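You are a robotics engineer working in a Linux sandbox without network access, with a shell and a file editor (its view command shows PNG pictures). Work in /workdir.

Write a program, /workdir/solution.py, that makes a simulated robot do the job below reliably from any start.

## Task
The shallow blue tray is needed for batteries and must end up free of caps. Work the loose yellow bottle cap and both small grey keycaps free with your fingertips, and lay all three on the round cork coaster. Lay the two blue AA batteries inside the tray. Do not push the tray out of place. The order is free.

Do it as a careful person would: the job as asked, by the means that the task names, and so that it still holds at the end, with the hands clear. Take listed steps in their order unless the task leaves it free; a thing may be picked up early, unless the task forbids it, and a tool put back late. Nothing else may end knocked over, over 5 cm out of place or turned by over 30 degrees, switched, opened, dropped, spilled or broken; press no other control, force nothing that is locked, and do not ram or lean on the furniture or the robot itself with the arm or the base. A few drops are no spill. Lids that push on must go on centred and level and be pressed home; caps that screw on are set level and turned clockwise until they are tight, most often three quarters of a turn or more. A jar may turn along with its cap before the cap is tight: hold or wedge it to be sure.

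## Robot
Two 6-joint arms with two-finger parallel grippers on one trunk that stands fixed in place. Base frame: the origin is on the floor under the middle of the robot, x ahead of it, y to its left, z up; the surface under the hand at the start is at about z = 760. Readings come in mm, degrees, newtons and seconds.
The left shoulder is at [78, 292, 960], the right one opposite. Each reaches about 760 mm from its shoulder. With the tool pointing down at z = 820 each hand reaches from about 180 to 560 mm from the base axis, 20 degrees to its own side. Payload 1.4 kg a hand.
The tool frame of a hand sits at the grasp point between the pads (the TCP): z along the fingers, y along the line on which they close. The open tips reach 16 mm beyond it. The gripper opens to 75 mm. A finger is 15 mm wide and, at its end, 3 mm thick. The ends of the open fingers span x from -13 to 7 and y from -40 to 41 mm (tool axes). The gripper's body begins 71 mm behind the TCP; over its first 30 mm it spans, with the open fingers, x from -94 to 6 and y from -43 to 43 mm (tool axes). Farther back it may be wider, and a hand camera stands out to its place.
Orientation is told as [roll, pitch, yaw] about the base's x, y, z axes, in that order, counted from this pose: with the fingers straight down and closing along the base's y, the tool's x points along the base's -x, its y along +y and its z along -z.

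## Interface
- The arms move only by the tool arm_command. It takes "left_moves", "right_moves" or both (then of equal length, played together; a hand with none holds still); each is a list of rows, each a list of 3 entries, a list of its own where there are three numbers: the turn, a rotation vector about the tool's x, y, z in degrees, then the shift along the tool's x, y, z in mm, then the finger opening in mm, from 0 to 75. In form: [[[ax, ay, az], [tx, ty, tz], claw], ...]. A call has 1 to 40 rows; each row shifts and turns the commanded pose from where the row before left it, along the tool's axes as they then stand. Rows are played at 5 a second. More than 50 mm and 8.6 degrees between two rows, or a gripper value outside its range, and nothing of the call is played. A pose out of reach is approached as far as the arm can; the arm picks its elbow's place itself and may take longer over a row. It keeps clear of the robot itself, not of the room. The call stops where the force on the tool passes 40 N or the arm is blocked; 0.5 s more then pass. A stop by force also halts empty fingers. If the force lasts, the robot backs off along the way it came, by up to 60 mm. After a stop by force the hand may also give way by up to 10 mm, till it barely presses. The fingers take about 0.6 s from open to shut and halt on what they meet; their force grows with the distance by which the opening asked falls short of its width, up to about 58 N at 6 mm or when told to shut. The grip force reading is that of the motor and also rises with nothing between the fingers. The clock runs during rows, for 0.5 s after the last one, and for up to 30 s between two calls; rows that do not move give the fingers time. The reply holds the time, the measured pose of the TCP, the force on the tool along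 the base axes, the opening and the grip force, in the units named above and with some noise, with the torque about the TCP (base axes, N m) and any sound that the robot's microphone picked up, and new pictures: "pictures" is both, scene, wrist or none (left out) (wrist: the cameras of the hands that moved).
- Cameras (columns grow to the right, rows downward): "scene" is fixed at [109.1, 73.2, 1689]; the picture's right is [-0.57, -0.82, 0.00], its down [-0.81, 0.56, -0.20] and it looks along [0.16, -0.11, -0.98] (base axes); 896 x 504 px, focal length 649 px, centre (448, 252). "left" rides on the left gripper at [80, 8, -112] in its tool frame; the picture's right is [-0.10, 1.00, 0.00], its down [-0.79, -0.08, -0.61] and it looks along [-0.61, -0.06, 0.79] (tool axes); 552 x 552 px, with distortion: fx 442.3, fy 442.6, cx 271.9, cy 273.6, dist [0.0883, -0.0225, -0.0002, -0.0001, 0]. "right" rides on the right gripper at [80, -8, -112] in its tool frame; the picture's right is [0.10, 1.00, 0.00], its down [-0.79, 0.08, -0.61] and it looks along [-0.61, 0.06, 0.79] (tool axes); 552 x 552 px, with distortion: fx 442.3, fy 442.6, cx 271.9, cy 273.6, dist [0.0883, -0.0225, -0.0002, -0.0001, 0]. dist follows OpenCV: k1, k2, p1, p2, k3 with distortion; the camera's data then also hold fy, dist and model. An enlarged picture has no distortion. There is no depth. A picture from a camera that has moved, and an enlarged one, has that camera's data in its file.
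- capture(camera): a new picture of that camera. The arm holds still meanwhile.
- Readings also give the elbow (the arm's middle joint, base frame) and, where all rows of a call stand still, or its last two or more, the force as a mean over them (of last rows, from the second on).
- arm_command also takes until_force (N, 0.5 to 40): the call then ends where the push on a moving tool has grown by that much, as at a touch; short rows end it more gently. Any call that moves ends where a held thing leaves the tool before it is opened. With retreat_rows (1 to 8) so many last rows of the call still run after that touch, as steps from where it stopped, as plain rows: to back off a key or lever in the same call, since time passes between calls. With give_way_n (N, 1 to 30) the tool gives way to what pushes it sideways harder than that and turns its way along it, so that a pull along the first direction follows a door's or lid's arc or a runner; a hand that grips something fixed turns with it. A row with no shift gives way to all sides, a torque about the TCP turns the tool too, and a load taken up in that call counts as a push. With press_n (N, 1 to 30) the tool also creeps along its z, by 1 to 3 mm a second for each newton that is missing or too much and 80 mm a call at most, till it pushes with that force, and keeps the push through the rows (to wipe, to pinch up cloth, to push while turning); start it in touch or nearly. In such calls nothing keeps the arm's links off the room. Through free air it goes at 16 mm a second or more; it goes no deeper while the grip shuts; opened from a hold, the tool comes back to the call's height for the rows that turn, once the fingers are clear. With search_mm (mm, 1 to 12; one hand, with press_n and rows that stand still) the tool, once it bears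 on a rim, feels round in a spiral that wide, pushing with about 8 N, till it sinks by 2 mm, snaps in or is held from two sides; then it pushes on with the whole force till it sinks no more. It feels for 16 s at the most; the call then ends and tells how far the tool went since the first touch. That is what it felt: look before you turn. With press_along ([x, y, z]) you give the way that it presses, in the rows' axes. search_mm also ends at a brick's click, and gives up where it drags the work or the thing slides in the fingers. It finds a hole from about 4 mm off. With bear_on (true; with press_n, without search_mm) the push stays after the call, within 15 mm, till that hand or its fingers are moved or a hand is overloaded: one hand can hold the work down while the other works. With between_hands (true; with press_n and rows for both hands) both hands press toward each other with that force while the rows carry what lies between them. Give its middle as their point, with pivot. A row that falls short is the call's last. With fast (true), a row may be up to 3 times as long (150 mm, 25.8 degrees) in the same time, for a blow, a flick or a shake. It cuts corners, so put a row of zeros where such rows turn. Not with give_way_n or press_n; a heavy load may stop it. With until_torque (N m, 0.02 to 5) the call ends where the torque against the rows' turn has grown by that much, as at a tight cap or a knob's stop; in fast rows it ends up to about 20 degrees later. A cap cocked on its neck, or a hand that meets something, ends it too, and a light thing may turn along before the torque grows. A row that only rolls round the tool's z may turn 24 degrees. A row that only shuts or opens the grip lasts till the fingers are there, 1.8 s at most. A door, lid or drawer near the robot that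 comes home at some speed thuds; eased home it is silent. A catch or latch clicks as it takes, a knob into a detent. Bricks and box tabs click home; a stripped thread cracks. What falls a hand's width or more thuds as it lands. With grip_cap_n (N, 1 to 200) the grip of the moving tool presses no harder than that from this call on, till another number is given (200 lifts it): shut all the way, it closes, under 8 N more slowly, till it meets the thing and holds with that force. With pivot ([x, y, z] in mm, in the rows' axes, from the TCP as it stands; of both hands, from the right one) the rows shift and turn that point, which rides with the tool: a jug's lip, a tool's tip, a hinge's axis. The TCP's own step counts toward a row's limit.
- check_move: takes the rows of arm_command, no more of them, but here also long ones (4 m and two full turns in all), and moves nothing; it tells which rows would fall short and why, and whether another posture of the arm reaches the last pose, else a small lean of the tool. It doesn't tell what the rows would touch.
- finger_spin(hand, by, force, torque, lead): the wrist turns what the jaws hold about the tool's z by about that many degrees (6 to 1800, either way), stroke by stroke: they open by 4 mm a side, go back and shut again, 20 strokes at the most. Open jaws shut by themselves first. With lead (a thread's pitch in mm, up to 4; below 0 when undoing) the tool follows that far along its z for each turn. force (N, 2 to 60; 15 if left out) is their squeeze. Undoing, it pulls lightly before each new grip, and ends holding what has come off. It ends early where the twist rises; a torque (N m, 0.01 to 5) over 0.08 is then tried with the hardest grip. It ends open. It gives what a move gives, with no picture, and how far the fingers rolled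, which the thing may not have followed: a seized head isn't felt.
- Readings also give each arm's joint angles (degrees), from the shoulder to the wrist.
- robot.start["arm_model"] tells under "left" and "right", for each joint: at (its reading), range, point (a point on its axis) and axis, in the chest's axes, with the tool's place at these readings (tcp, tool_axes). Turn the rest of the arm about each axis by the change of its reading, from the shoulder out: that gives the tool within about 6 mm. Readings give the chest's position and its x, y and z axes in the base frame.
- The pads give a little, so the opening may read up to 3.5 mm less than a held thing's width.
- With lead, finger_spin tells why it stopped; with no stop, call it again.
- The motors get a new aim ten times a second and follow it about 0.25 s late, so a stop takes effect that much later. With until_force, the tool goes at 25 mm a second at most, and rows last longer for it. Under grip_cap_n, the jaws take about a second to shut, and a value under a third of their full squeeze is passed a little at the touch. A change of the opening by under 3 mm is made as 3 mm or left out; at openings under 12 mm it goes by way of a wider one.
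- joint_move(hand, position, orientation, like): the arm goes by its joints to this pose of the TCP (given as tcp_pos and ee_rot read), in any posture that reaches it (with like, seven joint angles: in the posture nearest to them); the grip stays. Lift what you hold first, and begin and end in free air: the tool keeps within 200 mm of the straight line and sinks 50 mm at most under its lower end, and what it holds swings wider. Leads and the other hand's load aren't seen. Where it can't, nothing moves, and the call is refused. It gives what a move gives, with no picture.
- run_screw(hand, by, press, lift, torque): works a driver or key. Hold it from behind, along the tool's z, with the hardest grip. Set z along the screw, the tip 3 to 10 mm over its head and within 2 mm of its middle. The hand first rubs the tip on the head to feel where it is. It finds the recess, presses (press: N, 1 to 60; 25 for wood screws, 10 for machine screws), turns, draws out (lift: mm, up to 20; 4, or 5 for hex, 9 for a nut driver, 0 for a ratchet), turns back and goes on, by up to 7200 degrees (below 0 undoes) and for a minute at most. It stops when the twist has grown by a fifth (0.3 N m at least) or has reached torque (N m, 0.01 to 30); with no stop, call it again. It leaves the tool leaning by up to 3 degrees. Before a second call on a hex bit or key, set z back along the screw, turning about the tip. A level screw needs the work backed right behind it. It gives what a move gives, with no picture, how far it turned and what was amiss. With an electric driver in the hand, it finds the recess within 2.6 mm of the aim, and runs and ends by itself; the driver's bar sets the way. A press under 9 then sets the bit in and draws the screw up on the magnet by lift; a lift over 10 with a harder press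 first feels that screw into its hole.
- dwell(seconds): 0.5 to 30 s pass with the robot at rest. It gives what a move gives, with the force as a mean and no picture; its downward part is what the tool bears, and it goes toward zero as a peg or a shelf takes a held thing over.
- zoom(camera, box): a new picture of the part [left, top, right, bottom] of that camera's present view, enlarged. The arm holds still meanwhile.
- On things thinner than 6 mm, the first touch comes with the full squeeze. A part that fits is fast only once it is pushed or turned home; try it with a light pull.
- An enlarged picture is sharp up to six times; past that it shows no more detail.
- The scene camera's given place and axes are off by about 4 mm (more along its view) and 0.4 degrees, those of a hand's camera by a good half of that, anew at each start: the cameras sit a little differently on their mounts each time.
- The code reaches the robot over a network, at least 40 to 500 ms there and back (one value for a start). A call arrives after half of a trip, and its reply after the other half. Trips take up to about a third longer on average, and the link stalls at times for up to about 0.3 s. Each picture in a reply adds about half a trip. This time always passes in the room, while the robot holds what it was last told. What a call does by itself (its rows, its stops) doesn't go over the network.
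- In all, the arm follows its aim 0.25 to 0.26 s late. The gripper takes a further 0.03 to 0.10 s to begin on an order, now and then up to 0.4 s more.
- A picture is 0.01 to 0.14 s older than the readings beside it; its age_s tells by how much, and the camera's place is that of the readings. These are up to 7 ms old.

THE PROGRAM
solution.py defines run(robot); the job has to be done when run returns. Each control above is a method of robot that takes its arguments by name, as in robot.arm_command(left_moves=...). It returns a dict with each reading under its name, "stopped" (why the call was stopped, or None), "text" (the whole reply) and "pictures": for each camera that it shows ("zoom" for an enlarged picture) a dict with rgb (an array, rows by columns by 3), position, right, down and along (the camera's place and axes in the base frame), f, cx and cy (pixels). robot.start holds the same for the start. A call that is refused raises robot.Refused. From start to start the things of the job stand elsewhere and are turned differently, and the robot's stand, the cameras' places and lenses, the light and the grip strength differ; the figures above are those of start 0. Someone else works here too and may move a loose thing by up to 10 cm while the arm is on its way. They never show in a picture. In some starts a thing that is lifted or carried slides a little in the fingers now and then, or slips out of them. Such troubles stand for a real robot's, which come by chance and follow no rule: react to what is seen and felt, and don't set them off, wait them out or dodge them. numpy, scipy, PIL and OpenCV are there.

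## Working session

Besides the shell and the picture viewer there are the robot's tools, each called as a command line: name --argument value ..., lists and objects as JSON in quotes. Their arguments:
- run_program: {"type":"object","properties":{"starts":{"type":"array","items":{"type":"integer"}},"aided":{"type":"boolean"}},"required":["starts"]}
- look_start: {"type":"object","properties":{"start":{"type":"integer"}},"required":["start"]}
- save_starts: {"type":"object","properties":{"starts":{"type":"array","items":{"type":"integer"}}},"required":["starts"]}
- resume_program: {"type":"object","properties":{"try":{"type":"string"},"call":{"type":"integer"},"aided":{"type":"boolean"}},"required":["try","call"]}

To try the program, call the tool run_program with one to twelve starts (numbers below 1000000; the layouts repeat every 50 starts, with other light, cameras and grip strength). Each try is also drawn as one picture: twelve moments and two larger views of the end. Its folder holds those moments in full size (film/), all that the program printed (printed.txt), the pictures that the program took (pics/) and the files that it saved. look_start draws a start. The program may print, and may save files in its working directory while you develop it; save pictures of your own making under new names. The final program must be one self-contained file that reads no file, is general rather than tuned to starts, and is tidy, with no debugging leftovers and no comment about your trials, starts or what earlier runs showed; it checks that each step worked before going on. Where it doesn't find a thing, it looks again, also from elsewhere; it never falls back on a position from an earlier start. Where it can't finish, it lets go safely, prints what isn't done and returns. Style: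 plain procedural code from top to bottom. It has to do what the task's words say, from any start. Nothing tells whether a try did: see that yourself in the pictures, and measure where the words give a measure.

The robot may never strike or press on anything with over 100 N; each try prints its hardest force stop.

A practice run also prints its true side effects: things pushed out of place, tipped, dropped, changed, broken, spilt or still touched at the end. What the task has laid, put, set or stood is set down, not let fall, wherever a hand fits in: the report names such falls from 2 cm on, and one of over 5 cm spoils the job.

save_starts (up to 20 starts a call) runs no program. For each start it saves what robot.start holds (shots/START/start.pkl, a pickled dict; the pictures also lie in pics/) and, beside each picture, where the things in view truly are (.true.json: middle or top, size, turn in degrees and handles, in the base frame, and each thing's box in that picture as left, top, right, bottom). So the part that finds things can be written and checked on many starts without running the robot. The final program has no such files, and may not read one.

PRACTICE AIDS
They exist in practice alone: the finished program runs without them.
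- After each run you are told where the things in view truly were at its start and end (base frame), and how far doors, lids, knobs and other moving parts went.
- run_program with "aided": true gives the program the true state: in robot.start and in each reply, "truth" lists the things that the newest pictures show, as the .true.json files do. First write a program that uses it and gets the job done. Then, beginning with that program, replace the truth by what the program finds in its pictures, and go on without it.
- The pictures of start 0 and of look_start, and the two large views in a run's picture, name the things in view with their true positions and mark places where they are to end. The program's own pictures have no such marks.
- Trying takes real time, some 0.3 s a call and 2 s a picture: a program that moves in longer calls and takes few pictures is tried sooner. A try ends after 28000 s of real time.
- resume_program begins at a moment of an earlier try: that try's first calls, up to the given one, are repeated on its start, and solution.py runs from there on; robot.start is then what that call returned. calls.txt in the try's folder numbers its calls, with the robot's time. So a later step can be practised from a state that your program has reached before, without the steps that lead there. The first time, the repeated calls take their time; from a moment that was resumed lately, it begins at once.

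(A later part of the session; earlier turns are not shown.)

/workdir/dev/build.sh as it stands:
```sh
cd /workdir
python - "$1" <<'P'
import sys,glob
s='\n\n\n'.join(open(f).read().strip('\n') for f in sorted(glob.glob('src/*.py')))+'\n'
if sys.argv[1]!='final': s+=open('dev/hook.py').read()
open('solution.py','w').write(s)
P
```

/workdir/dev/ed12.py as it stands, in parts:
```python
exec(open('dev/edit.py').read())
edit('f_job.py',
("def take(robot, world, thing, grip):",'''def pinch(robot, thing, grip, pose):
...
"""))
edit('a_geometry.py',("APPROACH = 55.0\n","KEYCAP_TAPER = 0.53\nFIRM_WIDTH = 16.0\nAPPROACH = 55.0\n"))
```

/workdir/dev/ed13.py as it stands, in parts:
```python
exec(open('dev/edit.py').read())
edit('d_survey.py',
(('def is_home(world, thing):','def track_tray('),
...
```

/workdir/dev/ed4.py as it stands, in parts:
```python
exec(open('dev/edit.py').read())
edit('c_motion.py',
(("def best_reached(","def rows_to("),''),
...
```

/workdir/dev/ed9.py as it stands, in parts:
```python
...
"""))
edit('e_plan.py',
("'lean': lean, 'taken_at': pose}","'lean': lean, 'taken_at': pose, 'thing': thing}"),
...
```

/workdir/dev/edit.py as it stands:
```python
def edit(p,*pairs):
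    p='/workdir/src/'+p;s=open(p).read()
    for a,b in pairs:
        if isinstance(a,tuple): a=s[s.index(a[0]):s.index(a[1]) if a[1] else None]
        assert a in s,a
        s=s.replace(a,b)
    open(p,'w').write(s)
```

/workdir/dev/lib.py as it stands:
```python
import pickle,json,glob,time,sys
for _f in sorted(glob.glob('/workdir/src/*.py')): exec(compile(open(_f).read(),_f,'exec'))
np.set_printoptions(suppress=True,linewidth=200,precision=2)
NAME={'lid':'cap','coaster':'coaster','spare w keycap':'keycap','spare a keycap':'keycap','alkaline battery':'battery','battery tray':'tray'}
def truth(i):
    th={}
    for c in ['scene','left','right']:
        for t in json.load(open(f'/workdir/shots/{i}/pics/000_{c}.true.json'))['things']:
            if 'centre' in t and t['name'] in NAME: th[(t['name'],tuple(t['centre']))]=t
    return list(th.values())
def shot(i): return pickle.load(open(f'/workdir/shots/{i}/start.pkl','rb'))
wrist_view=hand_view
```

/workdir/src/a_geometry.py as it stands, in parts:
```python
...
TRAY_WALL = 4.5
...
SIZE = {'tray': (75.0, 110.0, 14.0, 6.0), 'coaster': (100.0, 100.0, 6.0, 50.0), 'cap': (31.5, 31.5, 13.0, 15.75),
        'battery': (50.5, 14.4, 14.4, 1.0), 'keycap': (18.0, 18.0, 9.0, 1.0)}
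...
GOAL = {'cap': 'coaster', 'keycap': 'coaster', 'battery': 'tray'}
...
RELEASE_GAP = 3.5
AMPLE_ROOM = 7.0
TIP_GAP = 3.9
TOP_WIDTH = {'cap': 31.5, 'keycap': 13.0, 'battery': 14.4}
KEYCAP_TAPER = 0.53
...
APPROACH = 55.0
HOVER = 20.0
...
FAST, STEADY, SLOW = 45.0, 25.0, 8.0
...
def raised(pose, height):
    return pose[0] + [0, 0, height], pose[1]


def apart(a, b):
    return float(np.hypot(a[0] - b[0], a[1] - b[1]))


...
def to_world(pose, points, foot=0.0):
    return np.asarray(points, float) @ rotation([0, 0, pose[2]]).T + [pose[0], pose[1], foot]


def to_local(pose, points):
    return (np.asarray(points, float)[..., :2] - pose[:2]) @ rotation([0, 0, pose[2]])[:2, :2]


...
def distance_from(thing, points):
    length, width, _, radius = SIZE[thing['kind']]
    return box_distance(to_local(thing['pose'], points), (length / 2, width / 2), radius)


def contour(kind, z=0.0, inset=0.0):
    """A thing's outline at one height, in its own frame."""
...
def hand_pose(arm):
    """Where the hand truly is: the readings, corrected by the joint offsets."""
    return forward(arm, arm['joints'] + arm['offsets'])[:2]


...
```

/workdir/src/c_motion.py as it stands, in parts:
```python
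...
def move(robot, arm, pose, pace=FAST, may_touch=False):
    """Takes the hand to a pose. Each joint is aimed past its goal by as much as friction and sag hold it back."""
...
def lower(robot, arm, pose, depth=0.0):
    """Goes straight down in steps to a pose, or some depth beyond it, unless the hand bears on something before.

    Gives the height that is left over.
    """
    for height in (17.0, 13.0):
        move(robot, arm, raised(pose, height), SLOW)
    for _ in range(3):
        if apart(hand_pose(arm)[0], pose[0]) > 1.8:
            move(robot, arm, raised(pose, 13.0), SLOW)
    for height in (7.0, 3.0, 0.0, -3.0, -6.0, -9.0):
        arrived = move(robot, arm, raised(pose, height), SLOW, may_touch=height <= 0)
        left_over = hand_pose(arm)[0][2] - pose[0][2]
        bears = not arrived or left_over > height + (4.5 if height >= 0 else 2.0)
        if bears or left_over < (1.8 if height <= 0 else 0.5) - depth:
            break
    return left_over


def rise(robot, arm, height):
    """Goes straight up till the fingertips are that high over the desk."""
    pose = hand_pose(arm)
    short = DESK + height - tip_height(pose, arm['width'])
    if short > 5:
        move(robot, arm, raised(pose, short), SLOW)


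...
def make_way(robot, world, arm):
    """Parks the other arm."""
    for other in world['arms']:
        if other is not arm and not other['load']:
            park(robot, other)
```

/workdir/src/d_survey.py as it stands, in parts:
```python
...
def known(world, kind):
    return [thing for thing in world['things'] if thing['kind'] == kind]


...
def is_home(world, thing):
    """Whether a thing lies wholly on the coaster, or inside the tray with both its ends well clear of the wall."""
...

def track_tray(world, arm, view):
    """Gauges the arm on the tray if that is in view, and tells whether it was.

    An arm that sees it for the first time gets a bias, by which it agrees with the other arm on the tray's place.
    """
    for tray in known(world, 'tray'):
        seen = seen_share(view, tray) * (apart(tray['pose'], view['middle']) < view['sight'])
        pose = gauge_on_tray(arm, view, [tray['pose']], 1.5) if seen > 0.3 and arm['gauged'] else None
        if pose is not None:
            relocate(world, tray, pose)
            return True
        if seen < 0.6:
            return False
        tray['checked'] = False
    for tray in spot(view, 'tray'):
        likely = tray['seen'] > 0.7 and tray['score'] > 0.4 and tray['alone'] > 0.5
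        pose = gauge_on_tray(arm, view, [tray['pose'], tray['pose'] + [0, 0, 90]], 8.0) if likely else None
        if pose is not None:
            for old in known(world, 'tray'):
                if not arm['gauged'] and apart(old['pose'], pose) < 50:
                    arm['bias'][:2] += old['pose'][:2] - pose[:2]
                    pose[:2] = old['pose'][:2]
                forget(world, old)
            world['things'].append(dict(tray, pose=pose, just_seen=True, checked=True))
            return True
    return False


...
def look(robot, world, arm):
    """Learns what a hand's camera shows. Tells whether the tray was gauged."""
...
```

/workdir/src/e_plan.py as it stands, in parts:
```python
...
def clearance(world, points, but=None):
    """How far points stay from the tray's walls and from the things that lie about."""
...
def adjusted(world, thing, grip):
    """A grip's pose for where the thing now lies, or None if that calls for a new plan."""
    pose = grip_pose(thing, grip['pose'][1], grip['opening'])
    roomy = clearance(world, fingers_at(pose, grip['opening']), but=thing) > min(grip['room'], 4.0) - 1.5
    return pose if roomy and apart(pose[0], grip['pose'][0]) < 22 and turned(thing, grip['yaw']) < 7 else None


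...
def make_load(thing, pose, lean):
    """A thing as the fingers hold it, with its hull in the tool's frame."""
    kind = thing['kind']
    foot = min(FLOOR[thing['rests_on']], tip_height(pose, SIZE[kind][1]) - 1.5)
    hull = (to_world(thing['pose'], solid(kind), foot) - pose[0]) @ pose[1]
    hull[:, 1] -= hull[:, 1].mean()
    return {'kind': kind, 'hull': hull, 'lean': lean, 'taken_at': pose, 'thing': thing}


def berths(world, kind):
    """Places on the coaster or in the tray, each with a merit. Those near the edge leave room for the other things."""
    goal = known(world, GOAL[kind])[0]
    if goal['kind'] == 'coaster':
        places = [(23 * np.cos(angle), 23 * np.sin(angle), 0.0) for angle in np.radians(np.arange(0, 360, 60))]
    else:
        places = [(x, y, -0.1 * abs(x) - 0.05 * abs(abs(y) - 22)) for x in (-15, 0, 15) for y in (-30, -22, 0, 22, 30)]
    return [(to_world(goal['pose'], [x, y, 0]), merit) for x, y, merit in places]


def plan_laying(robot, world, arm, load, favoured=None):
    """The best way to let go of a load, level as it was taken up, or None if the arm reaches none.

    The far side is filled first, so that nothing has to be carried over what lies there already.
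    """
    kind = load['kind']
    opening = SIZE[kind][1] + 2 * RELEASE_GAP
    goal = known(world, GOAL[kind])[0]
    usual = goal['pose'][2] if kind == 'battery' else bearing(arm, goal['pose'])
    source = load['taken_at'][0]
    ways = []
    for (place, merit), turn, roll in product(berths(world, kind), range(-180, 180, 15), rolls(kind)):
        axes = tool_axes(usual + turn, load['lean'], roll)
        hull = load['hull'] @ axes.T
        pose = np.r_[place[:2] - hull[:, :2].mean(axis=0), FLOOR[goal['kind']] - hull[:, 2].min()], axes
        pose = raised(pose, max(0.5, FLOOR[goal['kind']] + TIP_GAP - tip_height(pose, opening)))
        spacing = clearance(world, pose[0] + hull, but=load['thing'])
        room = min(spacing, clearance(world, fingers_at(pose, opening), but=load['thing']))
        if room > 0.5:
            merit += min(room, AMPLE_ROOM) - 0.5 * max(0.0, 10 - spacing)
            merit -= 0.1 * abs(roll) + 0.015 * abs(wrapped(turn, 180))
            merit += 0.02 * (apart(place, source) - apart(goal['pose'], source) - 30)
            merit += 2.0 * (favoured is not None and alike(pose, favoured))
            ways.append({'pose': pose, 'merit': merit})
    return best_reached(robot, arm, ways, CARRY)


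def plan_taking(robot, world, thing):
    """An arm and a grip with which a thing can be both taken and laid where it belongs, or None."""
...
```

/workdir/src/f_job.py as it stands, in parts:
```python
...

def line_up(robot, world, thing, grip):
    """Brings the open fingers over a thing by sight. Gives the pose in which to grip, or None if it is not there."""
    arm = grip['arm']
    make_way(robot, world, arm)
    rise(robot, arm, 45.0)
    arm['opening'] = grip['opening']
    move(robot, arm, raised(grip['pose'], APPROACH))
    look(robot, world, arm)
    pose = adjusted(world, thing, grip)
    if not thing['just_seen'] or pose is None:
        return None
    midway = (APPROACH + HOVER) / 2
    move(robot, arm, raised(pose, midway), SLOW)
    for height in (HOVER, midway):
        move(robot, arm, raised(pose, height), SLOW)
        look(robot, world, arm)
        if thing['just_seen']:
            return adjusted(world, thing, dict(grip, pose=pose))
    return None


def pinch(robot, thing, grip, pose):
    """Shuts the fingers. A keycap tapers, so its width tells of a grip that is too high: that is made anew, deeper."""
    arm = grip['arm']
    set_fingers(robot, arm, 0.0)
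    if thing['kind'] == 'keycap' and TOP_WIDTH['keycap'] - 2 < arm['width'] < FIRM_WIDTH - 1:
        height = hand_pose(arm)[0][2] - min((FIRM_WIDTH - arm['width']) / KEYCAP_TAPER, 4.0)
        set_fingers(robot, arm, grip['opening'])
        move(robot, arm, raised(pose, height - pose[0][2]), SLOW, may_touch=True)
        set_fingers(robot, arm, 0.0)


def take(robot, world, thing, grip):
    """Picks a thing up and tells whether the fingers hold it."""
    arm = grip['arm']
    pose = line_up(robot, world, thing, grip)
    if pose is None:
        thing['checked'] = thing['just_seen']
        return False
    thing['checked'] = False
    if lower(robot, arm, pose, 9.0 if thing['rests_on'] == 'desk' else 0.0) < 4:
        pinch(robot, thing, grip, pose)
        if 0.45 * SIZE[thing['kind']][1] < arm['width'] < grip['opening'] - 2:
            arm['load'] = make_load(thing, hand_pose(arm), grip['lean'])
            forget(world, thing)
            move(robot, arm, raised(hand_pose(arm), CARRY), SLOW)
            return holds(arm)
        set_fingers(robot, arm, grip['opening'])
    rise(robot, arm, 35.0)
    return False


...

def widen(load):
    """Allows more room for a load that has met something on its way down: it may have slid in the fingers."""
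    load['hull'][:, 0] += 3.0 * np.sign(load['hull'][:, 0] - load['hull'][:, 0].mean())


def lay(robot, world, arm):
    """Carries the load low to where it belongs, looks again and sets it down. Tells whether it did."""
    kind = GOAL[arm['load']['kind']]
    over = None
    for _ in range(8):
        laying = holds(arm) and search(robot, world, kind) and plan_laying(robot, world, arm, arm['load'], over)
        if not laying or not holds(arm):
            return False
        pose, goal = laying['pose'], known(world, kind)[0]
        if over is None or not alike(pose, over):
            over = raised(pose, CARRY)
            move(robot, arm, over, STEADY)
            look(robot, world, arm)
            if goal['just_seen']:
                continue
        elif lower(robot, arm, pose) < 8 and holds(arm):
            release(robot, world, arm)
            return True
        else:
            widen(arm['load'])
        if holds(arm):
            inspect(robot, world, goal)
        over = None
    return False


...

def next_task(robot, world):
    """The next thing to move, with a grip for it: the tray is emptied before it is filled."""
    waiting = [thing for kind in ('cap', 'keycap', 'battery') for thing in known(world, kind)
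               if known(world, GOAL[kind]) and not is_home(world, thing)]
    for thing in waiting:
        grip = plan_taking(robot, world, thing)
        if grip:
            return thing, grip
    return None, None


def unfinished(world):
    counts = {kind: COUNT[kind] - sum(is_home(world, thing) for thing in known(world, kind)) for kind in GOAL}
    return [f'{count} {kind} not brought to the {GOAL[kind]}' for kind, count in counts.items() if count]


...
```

```bash
cd /workdir && export OMP_NUM_THREADS=1 OPENBLAS_NUM_THREADS=1 && python - <<'P'
exec(open('dev/edit.py').read())
edit('a_geometry.py',
("""AMPLE_ROOM = 7.0
""","""AMPLE_ROOM = 7.0
BATTERY_LANE = 34.0
"""))
edit('c_motion.py',
('''    Gives the height that is left over.
''','''    Well above the pose a sticking joint can feign that, so there it takes two steps to tell. Gives the height left.
'''),
("""    for height in (7.0, 3.0, 0.0, -3.0, -6.0, -9.0):
        arrived = move(robot, arm, raised(pose, height), SLOW, may_touch=height <= 0)
        left_over = hand_pose(arm)[0][2] - pose[0][2]
        bears = not arrived or left_over > height + (4.5 if height >= 0 else 2.0)
        if bears or left_over < (1.8 if height <= 0 else 0.5) - depth:
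""","""    lagging = False
    for height in (7.0, 3.0, 0.0, -3.0, -6.0, -9.0):
        arrived = move(robot, arm, raised(pose, height), SLOW, may_touch=height <= 0)
        left_over = hand_pose(arm)[0][2] - pose[0][2]
        lagged, lagging = lagging, left_over > height + (4.5 if height >= 0 else 2.0)
        bears = not arrived or lagging and (lagged or left_over < 4)
        if bears or left_over < (1.8 if height <= 0 else 0.5) - depth:
"""))
edit('d_survey.py',
('''def track_tray(world, arm, view):
''','''def blocks_tray(world, battery):
    """Whether a battery lies so askew in the tray that no lane is left free beside it."""
    rim = to_local(known(world, 'tray')[0]['pose'], to_world(battery['pose'], contour('battery')))
    inside = np.array(SIZE['tray'][:2]) / 2 - TRAY_WALL
    return max(*(inside - rim.max(axis=0)), *(inside + rim.min(axis=0))) < BATTERY_LANE


def track_tray(world, arm, view):
'''))
edit('e_plan.py',
("""'taken_at': pose, 'thing': thing}""","""'taken_at': pose, 'thing': thing, 'obstacles': []}"""),
("""        places = [(x, y, -0.1 * abs(x) - 0.05 * abs(abs(y) - 22)) for x in (-15, 0, 15) for y in (-30, -22, 0, 22, 30)]
""","""        places = [(x, y, -0.1 * abs(x) - 0.05 * abs(abs(y) - 22))
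                  for x, y in product((-15, 0, 15), (-30, -22, 0, 22, 30)) if x or y]
"""),
("""        spacing = clearance(world, pose[0] + hull, but=load['thing'])
""","""        inside = -distance_from(goal, pose[0] + hull).max() - TRAY_WALL * (goal['kind'] == 'tray')
        spacing = min(inside, clearance(world, pose[0] + hull, but=load['thing']))
"""),
("""            merit += 2.0 * (favoured""","""            merit -= 3.0 * any(apart(pose[0], obstacle) < 15 for obstacle in load['obstacles'])
            merit += 2.0 * (favoured"""))
edit('f_job.py',
(('def line_up(','def pinch('),'''def sight(robot, world, arm, thing):
    """Looks, and tells whether a thing's place is known. For one that keeps hiding close up, the tray's will do."""
    gauged = look(robot, world, arm)
    return thing['just_seen'] or gauged and thing['rests_on'] == 'tray' and thing.get('misses', 0) >= 2


def line_up(robot, world, thing, grip):
    """Brings the open fingers over a thing by sight. Gives the pose in which to grip, or None if it is not there."""
    arm = grip['arm']
    make_way(robot, world, arm)
    rise(robot, arm, 45.0)
    arm['opening'] = grip['opening']
    move(robot, arm, raised(grip['pose'], APPROACH))
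    pose = adjusted(world, thing, grip) if sight(robot, world, arm, thing) else None
    if pose is None:
        return None
    midway = (APPROACH + HOVER) / 2
    move(robot, arm, raised(pose, midway), SLOW)
    for height in (HOVER, midway):
        move(robot, arm, raised(pose, height), SLOW)
        if sight(robot, world, arm, thing):
            return adjusted(world, thing, dict(grip, pose=pose))
    return None


'''),
("""        thing['checked'] = thing['just_seen']
        return False
""","""        thing.update(checked=thing['just_seen'], misses=thing.get('misses', 0) + (not thing['just_seen']))
        return False
"""),
(('def widen(','def lay('),'''def note_obstacle(load, pose):
    """For a load that met something on its way down: shuns that place, and allows for it having slid in the fingers."""
    load['obstacles'].append(pose[0])
    load['hull'][:, 0] += 3.0 * np.sign(load['hull'][:, 0] - load['hull'][:, 0].mean())


'''),
("""            widen(arm['load'])
""","""            note_obstacle(arm['load'], pose)
"""),
(('def next_task(','def unfinished('),'''def next_task(robot, world):
    """The next thing to move, with a grip for it: the tray is emptied, and room is made in it, before it is filled."""
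    def waiting(kind):
        return [thing for thing in known(world, kind) if known(world, GOAL[kind]) and not is_home(world, thing)]

    in_the_way = [thing for thing in known(world, 'battery')
                  if waiting('battery') and is_home(world, thing) and blocks_tray(world, thing)]
    for thing in waiting('cap') + waiting('keycap') + in_the_way + waiting('battery'):
        grip = plan_taking(robot, world, thing)
        if grip:
            return thing, grip
    return None, None


'''))
P
bash dev/build.sh dev; awk 'length>120{print FILENAME":"FNR": "length}' src/*.py; grep -nE ' 28[6-9]\.[0-9] s| 29[0-9]\.[0-9] s' runs/028_start235/calls.txt; cat dev/fault.py dev/fault2.py
```

```text
169:169 287.5 s arm_command
170:170 288.3 s arm_command
171:171 296.7 s arm_command
172:172 297.5 s arm_command

def _fault(f,robot,arm,rows,**k):
    rng=_S.setdefault('rng',np.random.default_rng(int(abs(np.sum(robot.start['left_tcp_pos']))*10)))
    load=arm['load']
    if load and arm['opening']==0 and arm['width']>5 and len(rows)>=4 and np.linalg.norm(rows[0][1])>3 and _S.get('drops',0)<5 and rng.random()<(.45 if np.linalg.norm(rows[0][1])>9 else .08):
        _S['drops']=_S.get('drops',0)+1;n=int(rng.integers(2,len(rows)));w=arm['width']+14
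        part=[list(r) for r in rows[:n]];part[-2][2]=part[-1][2]=w;z=[0.,0.,0.]
        _say('   !! DROP',load['kind'],n,len(rows));f(robot,arm,part+[[z,z,w]]*3+[[z,z,0.]]*6);arm['aim']=arm['joints'];return False
    return f(robot,arm,rows,**k)
_wrap('play',_fault)

def _f2(f,view,load):
    f(view,load);seen=_S.setdefault('loads',[])
    if not any(l is load for l in seen): seen.append(load)
    n=[l is load for l in seen].index(True);rng=np.random.default_rng(int(abs(_S['seed'])))
    which=rng.integers(2);sign=rng.choice([-1,1])
    if n==which and not load.get('sh'):
        load['sh']=1;globals()['fit_held_battery']=lambda v,l:None if l is load else _f2(f,v,l)
        load['hull']+=sign*rng.uniform(13,18)*(load['taken_at'][1].T@rotation([0,0,load['thing']['pose'][2]]))[:,0];_say('   !! SHIFT')
_wrap('fit_held_battery',_f2)
def _r2(f,robot):
    _S['seed']=np.sum(robot.start['left_tcp_pos'])*10;f(robot)
_wrap('run',_r2)
```

resume_program --try "028_start235" --call 170 --aided true

```text
start 235: the program ran to its end; ended at 453 s after 87 calls; force stops 0; side effects: none; picture: runs/029_start235/film.png
truly, at the start (base frame, mm): lid middle [500.0, -75.0, 770.0], turned -180.0 degrees; coaster middle [475.0, 211.0, 763.0], turned -108.0 degrees; spare w keycap middle [515.0, -22.0, 768.0], turned -180.0 degrees; spare a keycap middle [485.0, -22.0, 768.0], turned -180.0 degrees; alkaline battery middle [474.0, -168.0, 767.0], turned 128.0 degrees; battery tray top [500.0, -50.0, 763.0], turned -180.0 degrees; alkaline battery middle [530.0, -319.0, 767.0], turned 70.0 degrees; battery tray middle [500.0, -50.0, 767.0], turned -180.0 degrees; teal memory stick middle [614.0, -160.0, 764.0], turned -108.0 degrees; orange memory stick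 middle [622.0, -122.0, 764.0], turned -76.0 degrees; remote dim key middle [632.0, -287.0, 771.0], slid to -0.0 (shut 0.0, open 2.0); light strip remote middle [640.0, -255.0, 765.0], turned -180.0 degrees; remote colour key middle [645.0, -257.0, 771.0], slid to -0.0 (shut 0.0, open 2.0); remote power key middle [657.0, -226.0, 771.0], slid to -0.0 (shut 0.0, open 2.0); mobile phone middle [665.0, -13.0, 764.0], turned -156.0 degrees
truly, at the end (base frame, mm): lid middle [457.0, 234.0, 772.0], turned -102.0 degrees; coaster middle [475.0, 211.0, 763.0], turned -108.0 degrees; spare w keycap middle [461.0, 192.0, 770.0], turned 167.0 degrees; spare a keycap middle [496.0, 212.0, 770.0], turned 164.0 degrees; alkaline battery middle [502.0, -25.0, 771.0], turned 0.0 degrees; battery tray top [503.0, -48.0, 763.0], turned 180.0 degrees; alkaline battery middle [499.0, -71.0, 771.0], turned 0.0 degrees; battery tray middle [503.0, -48.0, 767.0], turned 180.0 degrees; remote dim key middle [632.0, -287.0, 771.0], slid to -0.0 (shut 0.0, open 2.0)
truly, parts that move: remote dim key slides from 0 (shut) to 2 (open) mm: -0 at the start, -0 to -0 on the way, -0 at the end; remote colour key slides from 0 (shut) to 2 (open) mm: -0 at the start, -0 to -0 on the way, -0 at the end; remote power key slides from 0 (shut) to 2 (open) mm: -0 at the start, -0 to -0 on the way, -0 at the end
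Done.
```

```bash
cd /workdir && export OMP_NUM_THREADS=1 OPENBLAS_NUM_THREADS=1 && python dev/sm.py '029*' && bash dev/build.sh dev && cat dev/fault.py >> solution.py
```

```text
029:235 V21 | batr19 g13.4/9.2 r13.4/7.6 i | batr33 X@14 i | batr19 g13.6/5.4 r13.4/6.9 i i
```

run_program --starts '[252,253,254,255,256,257]' --aided true

```text
start 252: the program ran to its end; ended at 626 s after 489 calls; force stops 0; side effects: spare keycap w tipped; picture: runs/030_start252/film.png
truly, at the start (base frame, mm): lid middle [400.0, -75.0, 770.0], turned 180.0 degrees; coaster middle [313.0, 164.0, 763.0], turned 86.0 degrees; spare w keycap middle [415.0, -22.0, 768.0], turned 180.0 degrees; spare a keycap middle [385.0, -22.0, 768.0], turned 180.0 degrees; alkaline battery middle [402.0, -301.0, 767.0], turned 14.0 degrees; battery tray top [400.0, -50.0, 763.0], turned 180.0 degrees; alkaline battery middle [375.0, -133.0, 767.0], turned 175.0 degrees; battery tray middle [400.0, -50.0, 767.0], turned 180.0 degrees; teal memory stick middle [514.0, -160.0, 764.0], turned -108.0 degrees; orange memory stick middle [522.0, -123.0, 764.0], turned -76.0 degrees; remote dim key middle [532.0, -288.0, 771.0], slid to -0.0 (shut 0.0, open 2.0); light strip remote middle [540.0, -255.0, 765.0], turned 180.0 degrees; remote colour key middle [545.0, -257.0, 771.0], slid to -0.0 (shut 0.0, open 2.0); remote power key middle [557.0, -226.0, 771.0], slid to -0.0 (shut 0.0, open 2.0); mobile phone middle [565.0, -13.0, 764.0], turned -156.0 degrees; wireless charging pad middle [672.0, -200.0, 764.0], turned 180.0 degrees
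truly, at the end (base frame, mm): lid middle [297.0, 186.0, 772.0], turned -99.0 degrees; coaster middle [313.0, 164.0, 763.0], turned 86.0 degrees; spare w keycap middle [390.0, 36.0, 767.0], turned 102.0 degrees; spare a keycap middle [337.0, 166.0, 770.0], turned 151.0 degrees; alkaline battery middle [402.0, -301.0, 767.0], turned 14.0 degrees; battery tray top [400.0, -50.0, 763.0], turned 180.0 degrees; alkaline battery middle [375.0, -133.0, 767.0], turned 175.0 degrees; remote dim key middle [532.0, -288.0, 771.0], slid to -0.0 (shut 0.0, open 2.0); battery tray middle [400.0, -50.0, 767.0], turned 180.0 degrees; light strip remote middle [540.0, -255.0, 765.0], turned 180.0 degrees; remote colour key middle [545.0, -257.0, 771.0], slid to -0.0 (shut 0.0, open 2.0); teal memory stick middle [514.0, -160.0, 764.0], turned -108.0 degrees; remote power key middle [557.0, -226.0, 771.0], slid to -0.0 (shut 0.0, open 2.0); orange memory stick middle [522.0, -123.0, 764.0], turned -76.0 degrees
truly, parts that move: remote dim key slides from 0 (shut) to 2 (open) mm: -0 at the start, -0 to -0 on the way, -0 at the end; remote colour key slides from 0 (shut) to 2 (open) mm: -0 at the start, -0 to -0 on the way, -0 at the end; remote power key slides from 0 (shut) to 2 (open) mm: -0 at the start, -0 to -0 on the way, -0 at the end
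Not done: 1 keycap not brought to the coaster; 2 battery not brought to the tray

start 253: the program ran to its end; ended at 318 s after 204 calls; force stops 0; side effects: none; picture: runs/030_start253/film.png
truly, at the start (base frame, mm): lid middle [400.0, -25.0, 770.0], turned 180.0 degrees; coaster middle [408.0, 232.0, 763.0], turned -146.0 degrees; spare w keycap middle [415.0, 28.0, 768.0], turned 180.0 degrees; spare a keycap middle [385.0, 28.0, 768.0], turned 180.0 degrees; alkaline battery middle [316.0, -108.0, 767.0], turned 41.0 degrees; battery tray top [400.0, 0.0, 763.0], turned 180.0 degrees; alkaline battery middle [242.0, -232.0, 767.0], turned 168.0 degrees; battery tray middle [400.0, 0.0, 767.0], turned 180.0 degrees; teal memory stick middle [514.0, -110.0, 764.0], turned -108.0 degrees; orange memory stick middle [522.0, -73.0, 764.0], turned -76.0 degrees; light strip remote middle [540.0, -205.0, 765.0], turned 180.0 degrees; remote power key middle [557.0, -176.0, 771.0], slid to -0.0 (shut 0.0, open 2.0); mobile phone middle [565.0, 37.0, 764.0], turned -156.0 degrees; wireless charging pad middle [672.0, -150.0, 764.0], turned 180.0 degrees; sponge middle [700.0, 5.0, 776.0]
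truly, at the end (base frame, mm): lid middle [407.0, 206.0, 772.0], turned -129.0 degrees; coaster middle [408.0, 232.0, 763.0], turned -146.0 degrees; spare w keycap middle [384.0, 231.0, 770.0], turned 125.0 degrees; spare a keycap middle [420.0, 254.0, 770.0], turned 170.0 degrees; alkaline battery middle [401.0, 18.0, 771.0], turned 1.0 degrees; battery tray top [400.0, 0.0, 763.0], turned 180.0 degrees; alkaline battery middle [397.0, -26.0, 771.0], turned -180.0 degrees; remote dim key middle [532.0, -238.0, 771.0], slid to -0.0 (shut 0.0, open 2.0); light strip remote middle [540.0, -205.0, 765.0], turned 180.0 degrees; remote colour key middle [545.0, -207.0, 771.0], slid to -0.0 (shut 0.0, open 2.0); battery tray middle [400.0, 0.0, 767.0], turned 180.0 degrees; teal memory stick middle [514.0, -110.0, 764.0], turned -108.0 degrees; remote power key middle [557.0, -176.0, 771.0], slid to -0.0 (shut 0.0, open 2.0); orange memory stick middle [522.0, -73.0, 764.0], turned -76.0 degrees; spare drive middle [559.0, -493.0, 763.0], turned 22.0 degrees
truly, parts that move: remote power key slides from 0 (shut) to 2 (open) mm: -0 at the start, -0 to -0 on the way, -0 at the end; remote dim key slides from 0 (shut) to 2 (open) mm: -0 at the start, -0 to -0 on the way, -0 at the end; remote colour key slides from 0 (shut) to 2 (open) mm: -0 at the start, -0 to -0 on the way, -0 at the end
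Done.

start 254: the program ran to its end; ended at 428 s after 237 calls; force stops 0; side effects: spare keycap w tipped; picture: runs/030_start254/film.png
truly, at the start (base frame, mm): lid middle [500.0, -25.0, 770.0], turned -180.0 degrees; coaster middle [432.0, 241.0, 763.0], turned 157.0 degrees; spare w keycap middle [515.0, 28.0, 768.0], turned -180.0 degrees; spare a keycap middle [485.0, 28.0, 768.0], turned -180.0 degrees; alkaline battery middle [384.0, -148.0, 767.0], turned -23.0 degrees; battery tray top [500.0, 0.0, 763.0], turned -180.0 degrees; alkaline battery middle [534.0, -188.0, 767.0], turned -160.0 degrees; battery tray middle [500.0, 0.0, 767.0], turned -180.0 degrees; teal memory stick middle [614.0, -110.0, 764.0], turned -108.0 degrees; remote dim key middle [632.0, -237.0, 771.0], slid to -0.0 (shut 0.0, open 2.0); light strip remote middle [640.0, -205.0, 765.0], turned 180.0 degrees; remote colour key middle [645.0, -207.0, 771.0], slid to -0.0 (shut 0.0, open 2.0); orange memory stick middle [622.0, -72.0, 764.0], turned -76.0 degrees; remote power key middle [657.0, -176.0, 771.0], slid to -0.0 (shut 0.0, open 2.0); mobile phone middle [665.0, 37.0, 764.0], turned -156.0 degrees
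truly, at the end (base frame, mm): lid middle [420.0, 259.0, 772.0], turned 80.0 degrees; coaster middle [432.0, 241.0, 763.0], turned 157.0 degrees; spare w keycap middle [416.0, 223.0, 770.0], turned -128.0 degrees; spare a keycap middle [453.0, 244.0, 770.0], turned 174.0 degrees; alkaline battery middle [500.0, -27.0, 771.0], turned 1.0 degrees; battery tray top [500.0, -2.0, 763.0], turned -180.0 degrees; alkaline battery middle [501.0, 15.0, 771.0], turned -180.0 degrees
truly, parts that move: remote dim key slides from 0 (shut) to 2 (open) mm: -0 at the start, -0 to -0 on the way, -0 at the end; remote colour key slides from 0 (shut) to 2 (open) mm: -0 at the start, -0 to -0 on the way, -0 at the end; remote power key slides from 0 (shut) to 2 (open) mm: -0 at the start, -0 to -0 on the way, -0 at the end
Done.

start 255: the program ran to its end; ended at 2075 s after 1114 calls; force stops 0; side effects: spare keycap w tipped; spare keycap a tipped; cell tray was pushed out of place; cell tray was dropped, not set down; picture: runs/030_start255/film.png
truly, at the start (base frame, mm): lid middle [500.0, -75.0, 770.0], turned -180.0 degrees; coaster middle [375.0, 79.0, 763.0], turned 74.0 degrees; spare w keycap middle [515.0, -22.0, 768.0], turned -180.0 degrees; spare a keycap middle [485.0, -22.0, 768.0], turned -180.0 degrees; alkaline battery middle [507.0, -207.0, 767.0], turned -165.0 degrees; battery tray top [500.0, -50.0, 763.0], turned -180.0 degrees; alkaline battery middle [448.0, -308.0, 767.0], turned -55.0 degrees; battery tray middle [500.0, -50.0, 767.0], turned -180.0 degrees; teal memory stick middle [614.0, -160.0, 764.0], turned -108.0 degrees; orange memory stick middle [622.0, -122.0, 764.0], turned -76.0 degrees; remote dim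 key middle [632.0, -287.0, 771.0], slid to -0.0 (shut 0.0, open 2.0); light strip remote middle [640.0, -255.0, 765.0], turned 180.0 degrees; remote colour key middle [645.0, -257.0, 771.0], slid to -0.0 (shut 0.0, open 2.0); remote power key middle [657.0, -226.0, 771.0], slid to -0.0 (shut 0.0, open 2.0); mobile phone middle [665.0, -13.0, 764.0], turned -156.0 degrees
truly, at the end (base frame, mm): lid middle [368.0, 63.0, 772.0], turned 167.0 degrees; coaster middle [375.0, 79.0, 763.0], turned 74.0 degrees; spare w keycap middle [434.0, 114.0, 773.0], turned -71.0 degrees; spare a keycap middle [354.0, 94.0, 770.0], turned 39.0 degrees; alkaline battery middle [509.0, -210.0, 767.0], turned -164.0 degrees; battery tray top [430.0, 76.0, 769.0], turned -180.0 degrees; alkaline battery middle [447.0, -314.0, 767.0], turned -58.0 degrees; battery tray middle [430.0, 76.0, 772.0], turned -180.0 degrees
truly, parts that move: remote dim key slides from 0 (shut) to 2 (open) mm: -0 at the start, -0 to -0 on the way, -0 at the end; remote colour key slides from 0 (shut) to 2 (open) mm: -0 at the start, -0 to -0 on the way, -0 at the end; remote power key slides from 0 (shut) to 2 (open) mm: -0 at the start, -0 to -0 on the way, -0 at the end
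Not done: 1 keycap not brought to the coaster; 2 battery not brought to the tray

start 256: the program ran to its end; ended at 570 s after 315 calls; force stops 0; side effects: cell tray was pushed out of place; picture: runs/030_start256/film.png
truly, at the start (base frame, mm): lid middle [450.0, -75.0, 770.0], turned 180.0 degrees; coaster middle [381.0, 217.0, 763.0], turned 11.0 degrees; spare w keycap middle [465.0, -22.0, 768.0], turned 180.0 degrees; spare a keycap middle [435.0, -22.0, 768.0], turned 180.0 degrees; alkaline battery middle [394.0, -240.0, 767.0], turned -65.0 degrees; battery tray top [450.0, -50.0, 763.0], turned 180.0 degrees; alkaline battery middle [338.0, -175.0, 767.0], turned 103.0 degrees; battery tray middle [450.0, -50.0, 767.0], turned 180.0 degrees; mobile phone middle [615.0, -13.0, 764.0], turned -156.0 degrees; orange memory stick middle [572.0, -123.0, 764.0], turned -76.0 degrees; teal memory stick middle [564.0, -160.0, 764.0], turned -108.0 degrees; remote dim key middle [582.0, -288.0, 771.0], slid to -0.0 (shut 0.0, open 2.0); light strip remote middle [590.0, -255.0, 765.0], turned 180.0 degrees; remote colour key middle [595.0, -257.0, 771.0], slid to -0.0 (shut 0.0, open 2.0); remote power key middle [607.0, -227.0, 771.0], slid to -0.0 (shut 0.0, open 2.0)
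truly, at the end (base frame, mm): lid middle [364.0, 241.0, 772.0], turned -106.0 degrees; coaster middle [381.0, 217.0, 763.0], turned 11.0 degrees; spare w keycap middle [370.0, 196.0, 770.0], turned 164.0 degrees; spare a keycap middle [400.0, 221.0, 770.0], turned 166.0 degrees; alkaline battery middle [406.0, -51.0, 771.0], turned 75.0 degrees; battery tray top [382.0, -45.0, 763.0], turned -106.0 degrees; alkaline battery middle [339.0, -35.0, 771.0], turned -105.0 degrees; battery tray middle [382.0, -45.0, 767.0], turned -106.0 degrees; remote dim key middle [582.0, -288.0, 771.0], slid to -0.0 (shut 0.0, open 2.0); light strip remote middle [590.0, -255.0, 765.0], turned 180.0 degrees; remote colour key middle [595.0, -257.0, 771.0], slid to -0.0 (shut 0.0, open 2.0); teal memory stick middle [564.0, -160.0, 764.0], turned -108.0 degrees; remote power key middle [607.0, -227.0, 771.0], slid to -0.0 (shut 0.0, open 2.0)
truly, parts that move: remote dim key slides from 0 (shut) to 2 (open) mm: -0 at the start, -0 to -0 on the way, -0 at the end; remote colour key slides from 0 (shut) to 2 (open) mm: -0 at the start, -0 to -0 on the way, -0 at the end; remote power key slides from 0 (shut) to 2 (open) mm: -0 at the start, -0 to -0 on the way, -0 at the end
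Done.

start 257: the program ran to its end; ended at 931 s after 513 calls; force stops 0; side effects: cell tray was pushed out of place; picture: runs/030_start257/film.png
truly, at the start (base frame, mm): lid middle [500.0, -25.0, 770.0], turned 180.0 degrees; coaster middle [434.0, 240.0, 763.0], turned 22.0 degrees; spare w keycap middle [515.0, 28.0, 768.0], turned 180.0 degrees; spare a keycap middle [485.0, 28.0, 768.0], turned 180.0 degrees; alkaline battery middle [491.0, -126.0, 767.0], turned -10.0 degrees; battery tray top [500.0, 0.0, 763.0], turned 180.0 degrees; alkaline battery middle [322.0, -232.0, 767.0], turned 110.0 degrees; battery tray middle [500.0, 0.0, 767.0], turned 180.0 degrees; teal memory stick middle [614.0, -110.0, 764.0], turned -108.0 degrees; orange memory stick middle [622.0, -73.0, 764.0], turned -76.0 degrees; remote dim key middle [632.0, -238.0, 771.0], slid to -0.0 (shut 0.0, open 2.0); light strip remote middle [640.0, -205.0, 765.0], turned 180.0 degrees; remote colour key middle [645.0, -207.0, 771.0], slid to -0.0 (shut 0.0, open 2.0); remote power key middle [657.0, -177.0, 771.0], slid to -0.0 (shut 0.0, open 2.0); mobile phone middle [665.0, 37.0, 764.0], turned -156.0 degrees
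truly, at the end (base frame, mm): lid middle [420.0, 260.0, 772.0], turned -135.0 degrees; coaster middle [434.0, 240.0, 763.0], turned 22.0 degrees; spare w keycap middle [457.0, 241.0, 770.0], turned 167.0 degrees; spare a keycap middle [421.0, 220.0, 770.0], turned -112.0 degrees; alkaline battery middle [502.0, -8.0, 767.0], turned -4.0 degrees; battery tray top [495.0, 56.0, 763.0], turned 176.0 degrees; alkaline battery middle [488.0, 59.0, 771.0], turned -156.0 degrees; battery tray middle [495.0, 56.0, 767.0], turned 176.0 degrees
truly, parts that move: remote dim key slides from 0 (shut) to 2 (open) mm: -0 at the start, -0 to -0 on the way, -0 at the end; remote colour key slides from 0 (shut) to 2 (open) mm: -0 at the start, -0 to -0 on the way, -0 at the end; remote power key slides from 0 (shut) to 2 (open) mm: -0 at the start, -0 to -0 on the way, -0 at the end
Not done: 1 battery not brought to the tray
```

```bash
cd /workdir && bash dev/build.sh final && export OMP_NUM_THREADS=1 OPENBLAS_NUM_THREADS=1 && python dev/sm.py '030*'
```

```text
030:252 V121 | capl12 g31.0/11.6 STOP@10(DROP cap 2 13) LAYX@11 | capl12 g31.0/9.1 r30.8/11.6 i | keyl19 g16.0/6.9 STOP@18(DROP keycap 5 10) LAYX@19 Lkey | keyl5 g15.8/7.1 r15.6/10.4 i i | keyl5 X@35 i Lkey | keyl5 X@44 i | keyl12 X@46 i Lkey | keyl12 X@56 i | keyl19 X@58 i Lkey | keyl19 X@68 i | keyl26 X@70 i | keyl5 X@72 i Lkey | keyl26 X@82 i | keyl5 X@84 i | keyl5 X@86 i | keyl5 X@88 i | keyl33 X@90 | keyl5 X@91 | keyl33 X@92 i | keyl12 X@94 i | keyl5 X@96 | keyl12 X@97 i | keyl19 X@99 i | keyl5 X@101 i Lkey | keyl19 X@111 i | keyl40 X@113 i | keyl40 X@115 i | keyl26 X@117 i | keyl26 X@119 i | keyl5 X@121
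030:253 V38 | capl5 g31.1/10.5 STOP@11(DROP cap 10 13) LAYX@12 | capl5 g30.8/0.4 STOP@15(DROP cap 4 6) LAYX@16 | keyl5 g15.7/7.1 r15.7/10.4 i | keyl19 g16.1/6.8 STOP@23(DROP keycap 8 10) LAYX@24 | keyl19 g16.4/0.4 r16.4/9.9 i | batr5 g13.6/-0.8 r13.6/7.6 i | batr5 g13.6/0.0 r13.6/6.6 i i 
    lid: @0[400,-25,770] @12[416,151,766] @16[407,206,772] 
    w k: @0[415,28,768] @24[394,159,764] @29[384,231,770]
030:254 V47 | capl26 g30.9/6.9 STOP@11(DROP cap 3 13) LAYX@12 | capl19 g30.9/7.1 STOP@15(DROP cap 6 13) LAYX@16 | capl5 g30.9/1.4 STOP@19(DROP cap 5 6) X@19 | capl5 g31.0/1.9 r31.0/8.6 i | keyl19 g16.8/6.2 r16.7/11.1 i | keyl26 g16.7/6.1 i STOP@31(DROP keycap 8 11) LAYX@32 | keyl5 g17.1/-0.1 r17.1/8.9 i | batr26 g13.4/-0.7 r13.4/5.0 i | batr19 g13.6/-1.2 r13.6/7.1 i i tray@27[0, -2, 0] 
    lid: @0[500,-25,770] @12[489,-9,770] @16[477,76,766] @20[472,78,766] @24[420,259,772]
030:255 V379 | capl33 g31.0/4.9 STOP@11(DROP cap 3 11) LAYX@12 | capl33 g33.6/10.7 i Lcoa STOP@31(DROP cap 3 5) SOUND LAYX@39 i Ltra | capl5 g33.8/9.6 STOP@63(DROP cap 11 12) LAYX@64 Lcap i Lkey | capl5 g29.8/9.8 STOP@72(DROP cap 5 6) X@72 i Ltra Lkey | capl12 X@84 i i | capl5 g31.0/7.7 r30.8/10.6 i | keyl33 X@91 i | keyl33 X@93 | keyl26 X@94 i | keyl40 g0.0/6.5 r23.9/6.6 X@97 i | keyl19 g8.6/8.1 i r8.6/11.4 i i | keyl5 g15.6/7.9 i i i i i i i i LAYX@128 STOP@128(DROP keycap 8 9) | keyl5 g16.9/6.0 LAYX@131 r16.9/5.5 i | keyl12 X@134 | keyl5 X@135 | batr33 X@136 | batr33 g13.5/1.1 i i i i i i i i LAYX@169 r13.5/2.5 i i | keyl12 g16.9/8.1 LAYX@175 r16.9/8.6 i | keyl5 g17.3/8.1 LAYX@179 r17.3/8.0 i | keyl19 g17.1/7.5 i i i i i i LAYX@202 r16.9/8.6 i | keyl5 g16.9/6.8 i i i i i i i Lcoa LAYX@245 r16.9/7.0 Lcoa Lkey i Lbat | batr33 g13.5/-4.3 i Ltra i i i i i i LAYX@319 r13.5/-5.0 Lcoa i i | batr33 X@326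 i | batr33 X@328 i | batr40 X@330 i | batr26 X@332 i | batr19 g13.5/-5.8 i i i i i i i i LAYX@351 r13.5/-5.1 i | keyr40 X@353 i | batr26 X@355 i Ltra i | keyl5 X@379 tray@16[-136, 167, 52] tray@17[14, -18, 0] tray@18[-31, 0, 40] tray@19[18, 9, -40] tray@20[-4, -2, 0] tray@21[27, 41, 7] tray@22[-84, -7, -8] tray@23[169, 10, 13] tray@24[-247, -20, -27] tray@25[159, -179, 1] tray@26[-83, -4, -8] tray@27[149, 26, 16] tray@28[88, 185, 23] tray@29[-320, -220, -50] tray@30[168, 409, 74] tray@31[-82, -1, 1] tray@32[44, -3, -2] tray@64[38, -204, -29] tray@73[2, 4, -7] tray@108[-2, 2, 2] tray@320[44, -72, -58] 
    lid: @0[500,-75,770] @12[482,-54,770] @32[364,325,770] @90[368,62,772] 
    w k: @0[515,-22,768] @32[324,320,768] @66[357,171,771] @73[363,178,771] @104[366,181,771] @129[348,157,773] @176[349,160,773] @180[353,164,773] @247[360,167,772] @320[434,114,773] 
    a k: @0[485,-22,768] @32[388,339,771] @64[414,143,774] @104[362,105,770] @320[354,94,770] 
    bat: @0[507,-207,767] @0[448,-308,767] @170[453,-311,767] @320[447,-314,767] @352[509,-210,767]
030:256 V70 | capl26 g31.1/10.4 r31.1/14.0 i i | keyl12 g16.7/5.2 r16.7/10.2 i | keyl19 g16.7/5.6 r16.7/10.2 i | batr5 g13.8/-2.0 STOP@25(DROP battery 8 11) LAYX@26 Lbat | batr5 g13.7/-0.7 r13.7/7.7 i | batr5 g13.7/-1.1 STOP@34(DROP battery 5 7) LAYX@35 | batr5r22 X@39 i | batr12r22 g0.0/11.8 r26.0/6.6 X@43 i | batr5r22 X@47 i | batr5 g16.8/5.2 i STOP@53(DROP battery 2 7) Ltra LAYX@55 | batr5 g13.7/2.8 STOP@58(DROP battery 2 4) LAYX@59 | batr12 g13.7/0.6 STOP@62(DROP battery 2 4) LAYX@63 | batr19 g13.4/0.2 r13.4/6.9 i i i tray@26[-1, 2, -1] tray@44[-2, 6, 2] tray@51[-9, 38, 1] tray@52[-33, 3, 32] tray@53[-23, -45, 40] 
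    bat: @0[394,-240,767] @0[338,-175,767] @26[464,-209,767] @32[448,-24,771] @35[458,-115,767] @44[458,-107,767] @54[467,-55,767] @54[339,-35,771] @59[465,-58,767] @63[461,-56,767] @68[406,-51,771]
030:257 V141 | capl26 g30.9/12.2 STOP@11(DROP cap 4 13) LAYX@12 Lcap i Lkey | capl26 g31.2/9.4 r31.2/13.4 i i | keyl26 g16.2/6.5 r16.2/10.3 i | keyl12 g19.5/7.4 STOP@68(DROP keycap 4 9) LAYX@69 | keyl12 g14.7/8.6 r21.6/8.5 g15.0/8.6 r15.0/9.5 i | batr33 g13.4/1.6 STOP@76(DROP battery 6 9) LAYX@77 | batr33 g13.4/0.7 r13.4/7.1 i | batr19r22 g17.2/1.9 STOP@85(DROP battery 3 5) LAYX@86 Lbat | batr40 g16.5/6.2 STOP@90(DROP battery 3 6) X@90 i Lbat i i Lbat tray@69[-15, 44, 2] tray@86[9, 14, -5] tray@91[1, -2, -1] 
    a k: @0[485,28,768] @12[478,43,768] @69[467,68,768] @74[421,220,770] 
    bat: @0[491,-126,767] @0[322,-232,767] @77[497,-20,767] @82[482,70,771] @86[502,-6,767] @86[485,55,771] @91[488,59,771]
```

```bash
cd /workdir && export OMP_NUM_THREADS=1 OPENBLAS_NUM_THREADS=1 && awk '/ V33 /,/ V47 /' runs/030_start252/dev.txt | grep -E '^ V|^>' | sed -E 's/ (coa|cap|bat)\[[^]]*\][*?]?//g' | cut -c1-110 | head -32; R=1 python dev/show.py 030_start252:34 030_start252:35 030_start252:36 030_start252:44 030_start252:90 030_start252:91 | cut -c1-250
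```

```text
 V33 l G tra[388,-49,-1]* key[382,36,79]* key[330,168,-29]?
> inspect keycap
 V34 l - tra[388,-49,-1] key[382,36,79] key[328,170,-30]*
> take keycap left yaw -101 lean 5 open 25.0 merit 5.8
 V35 l G tra[388,-54,-1]* key[382,31,79]? key[327,165,-30]
> let_go
> inspect keycap
 V36 l G tra[390,-48,-1]* key[384,37,79]? key[329,171,-29]
 V37 l G tra[389,-50,-1]* key[382,35,79]? key[328,169,-30]
 V38 l G tra[390,-48,-1]* key[328,170,-29]
> leads keycap
 V39 r - tra[390,-48,-1] key[328,170,-29]
 V40 r G tra[391,-52,0]* key[326,166,-29]
 V41 l G tra[387,-47,-1]* key[327,172,-30]
 V42 l - tra[387,-47,-1]? key[329,168,61]*
 V43 r G tra[391,-50,0]* key[329,163,62] key[384,39,-7]*
> take keycap left yaw -7 lean 5 open 25.0 merit 5.8
 V44 l G tra[387,-49,-1]* key[328,165,61] key[381,40,-8]?
> let_go
> inspect keycap
 V45 l G tra[387,-50,-1]* key[329,165,61] key[381,37,80]*
> take keycap left yaw -100 lean 12 open 25.0 merit 5.6
 V46 l G tra[388,-55,-1]* key[328,159,61] key[381,31,80]?
> let_go
> inspect keycap
 V47 l G tra[389,-47,-1]* key[329,167,61] key[382,40,80]?
030_start252:34 coa[303, 169, 0] q0.85 s0.80 a0.68 v0.79; key[328, 170, -30] q0.75 s0.62 a1.00 v1.00; key[328, 169, 0] q0.00 s0.62 a1.00 v1.00
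030_start252:35 cap[401, 44, 0] q0.00 s0.27 a0.90 v1.00; key[376, 34, 0] q0.00 s0.35 a0.97 v1.00
030_start252:36 key[382, 35, 0] q0.00 s0.41 a1.00 v1.00
030_start252:44 key[380, 35, 0] q0.00 s0.41 a1.00 v1.00
030_start252:90 key[378, 28, 66] q0.46 s0.58 a0.61 v1.00; key[376, 31, 0] q0.00 s0.58 a0.61 v1.00; key[364, 5, 0] q0.00 s0.54 a0.81 v1.00; key[396, 5, 0] q0.00 s0.45 a0.66 v1.00
030_start252:91 key[379, 38, -8] q0.65 s0.71 a1.00 v1.00; key[377, 35, 0] q0.00 s0.71 a1.00 v1.00
```

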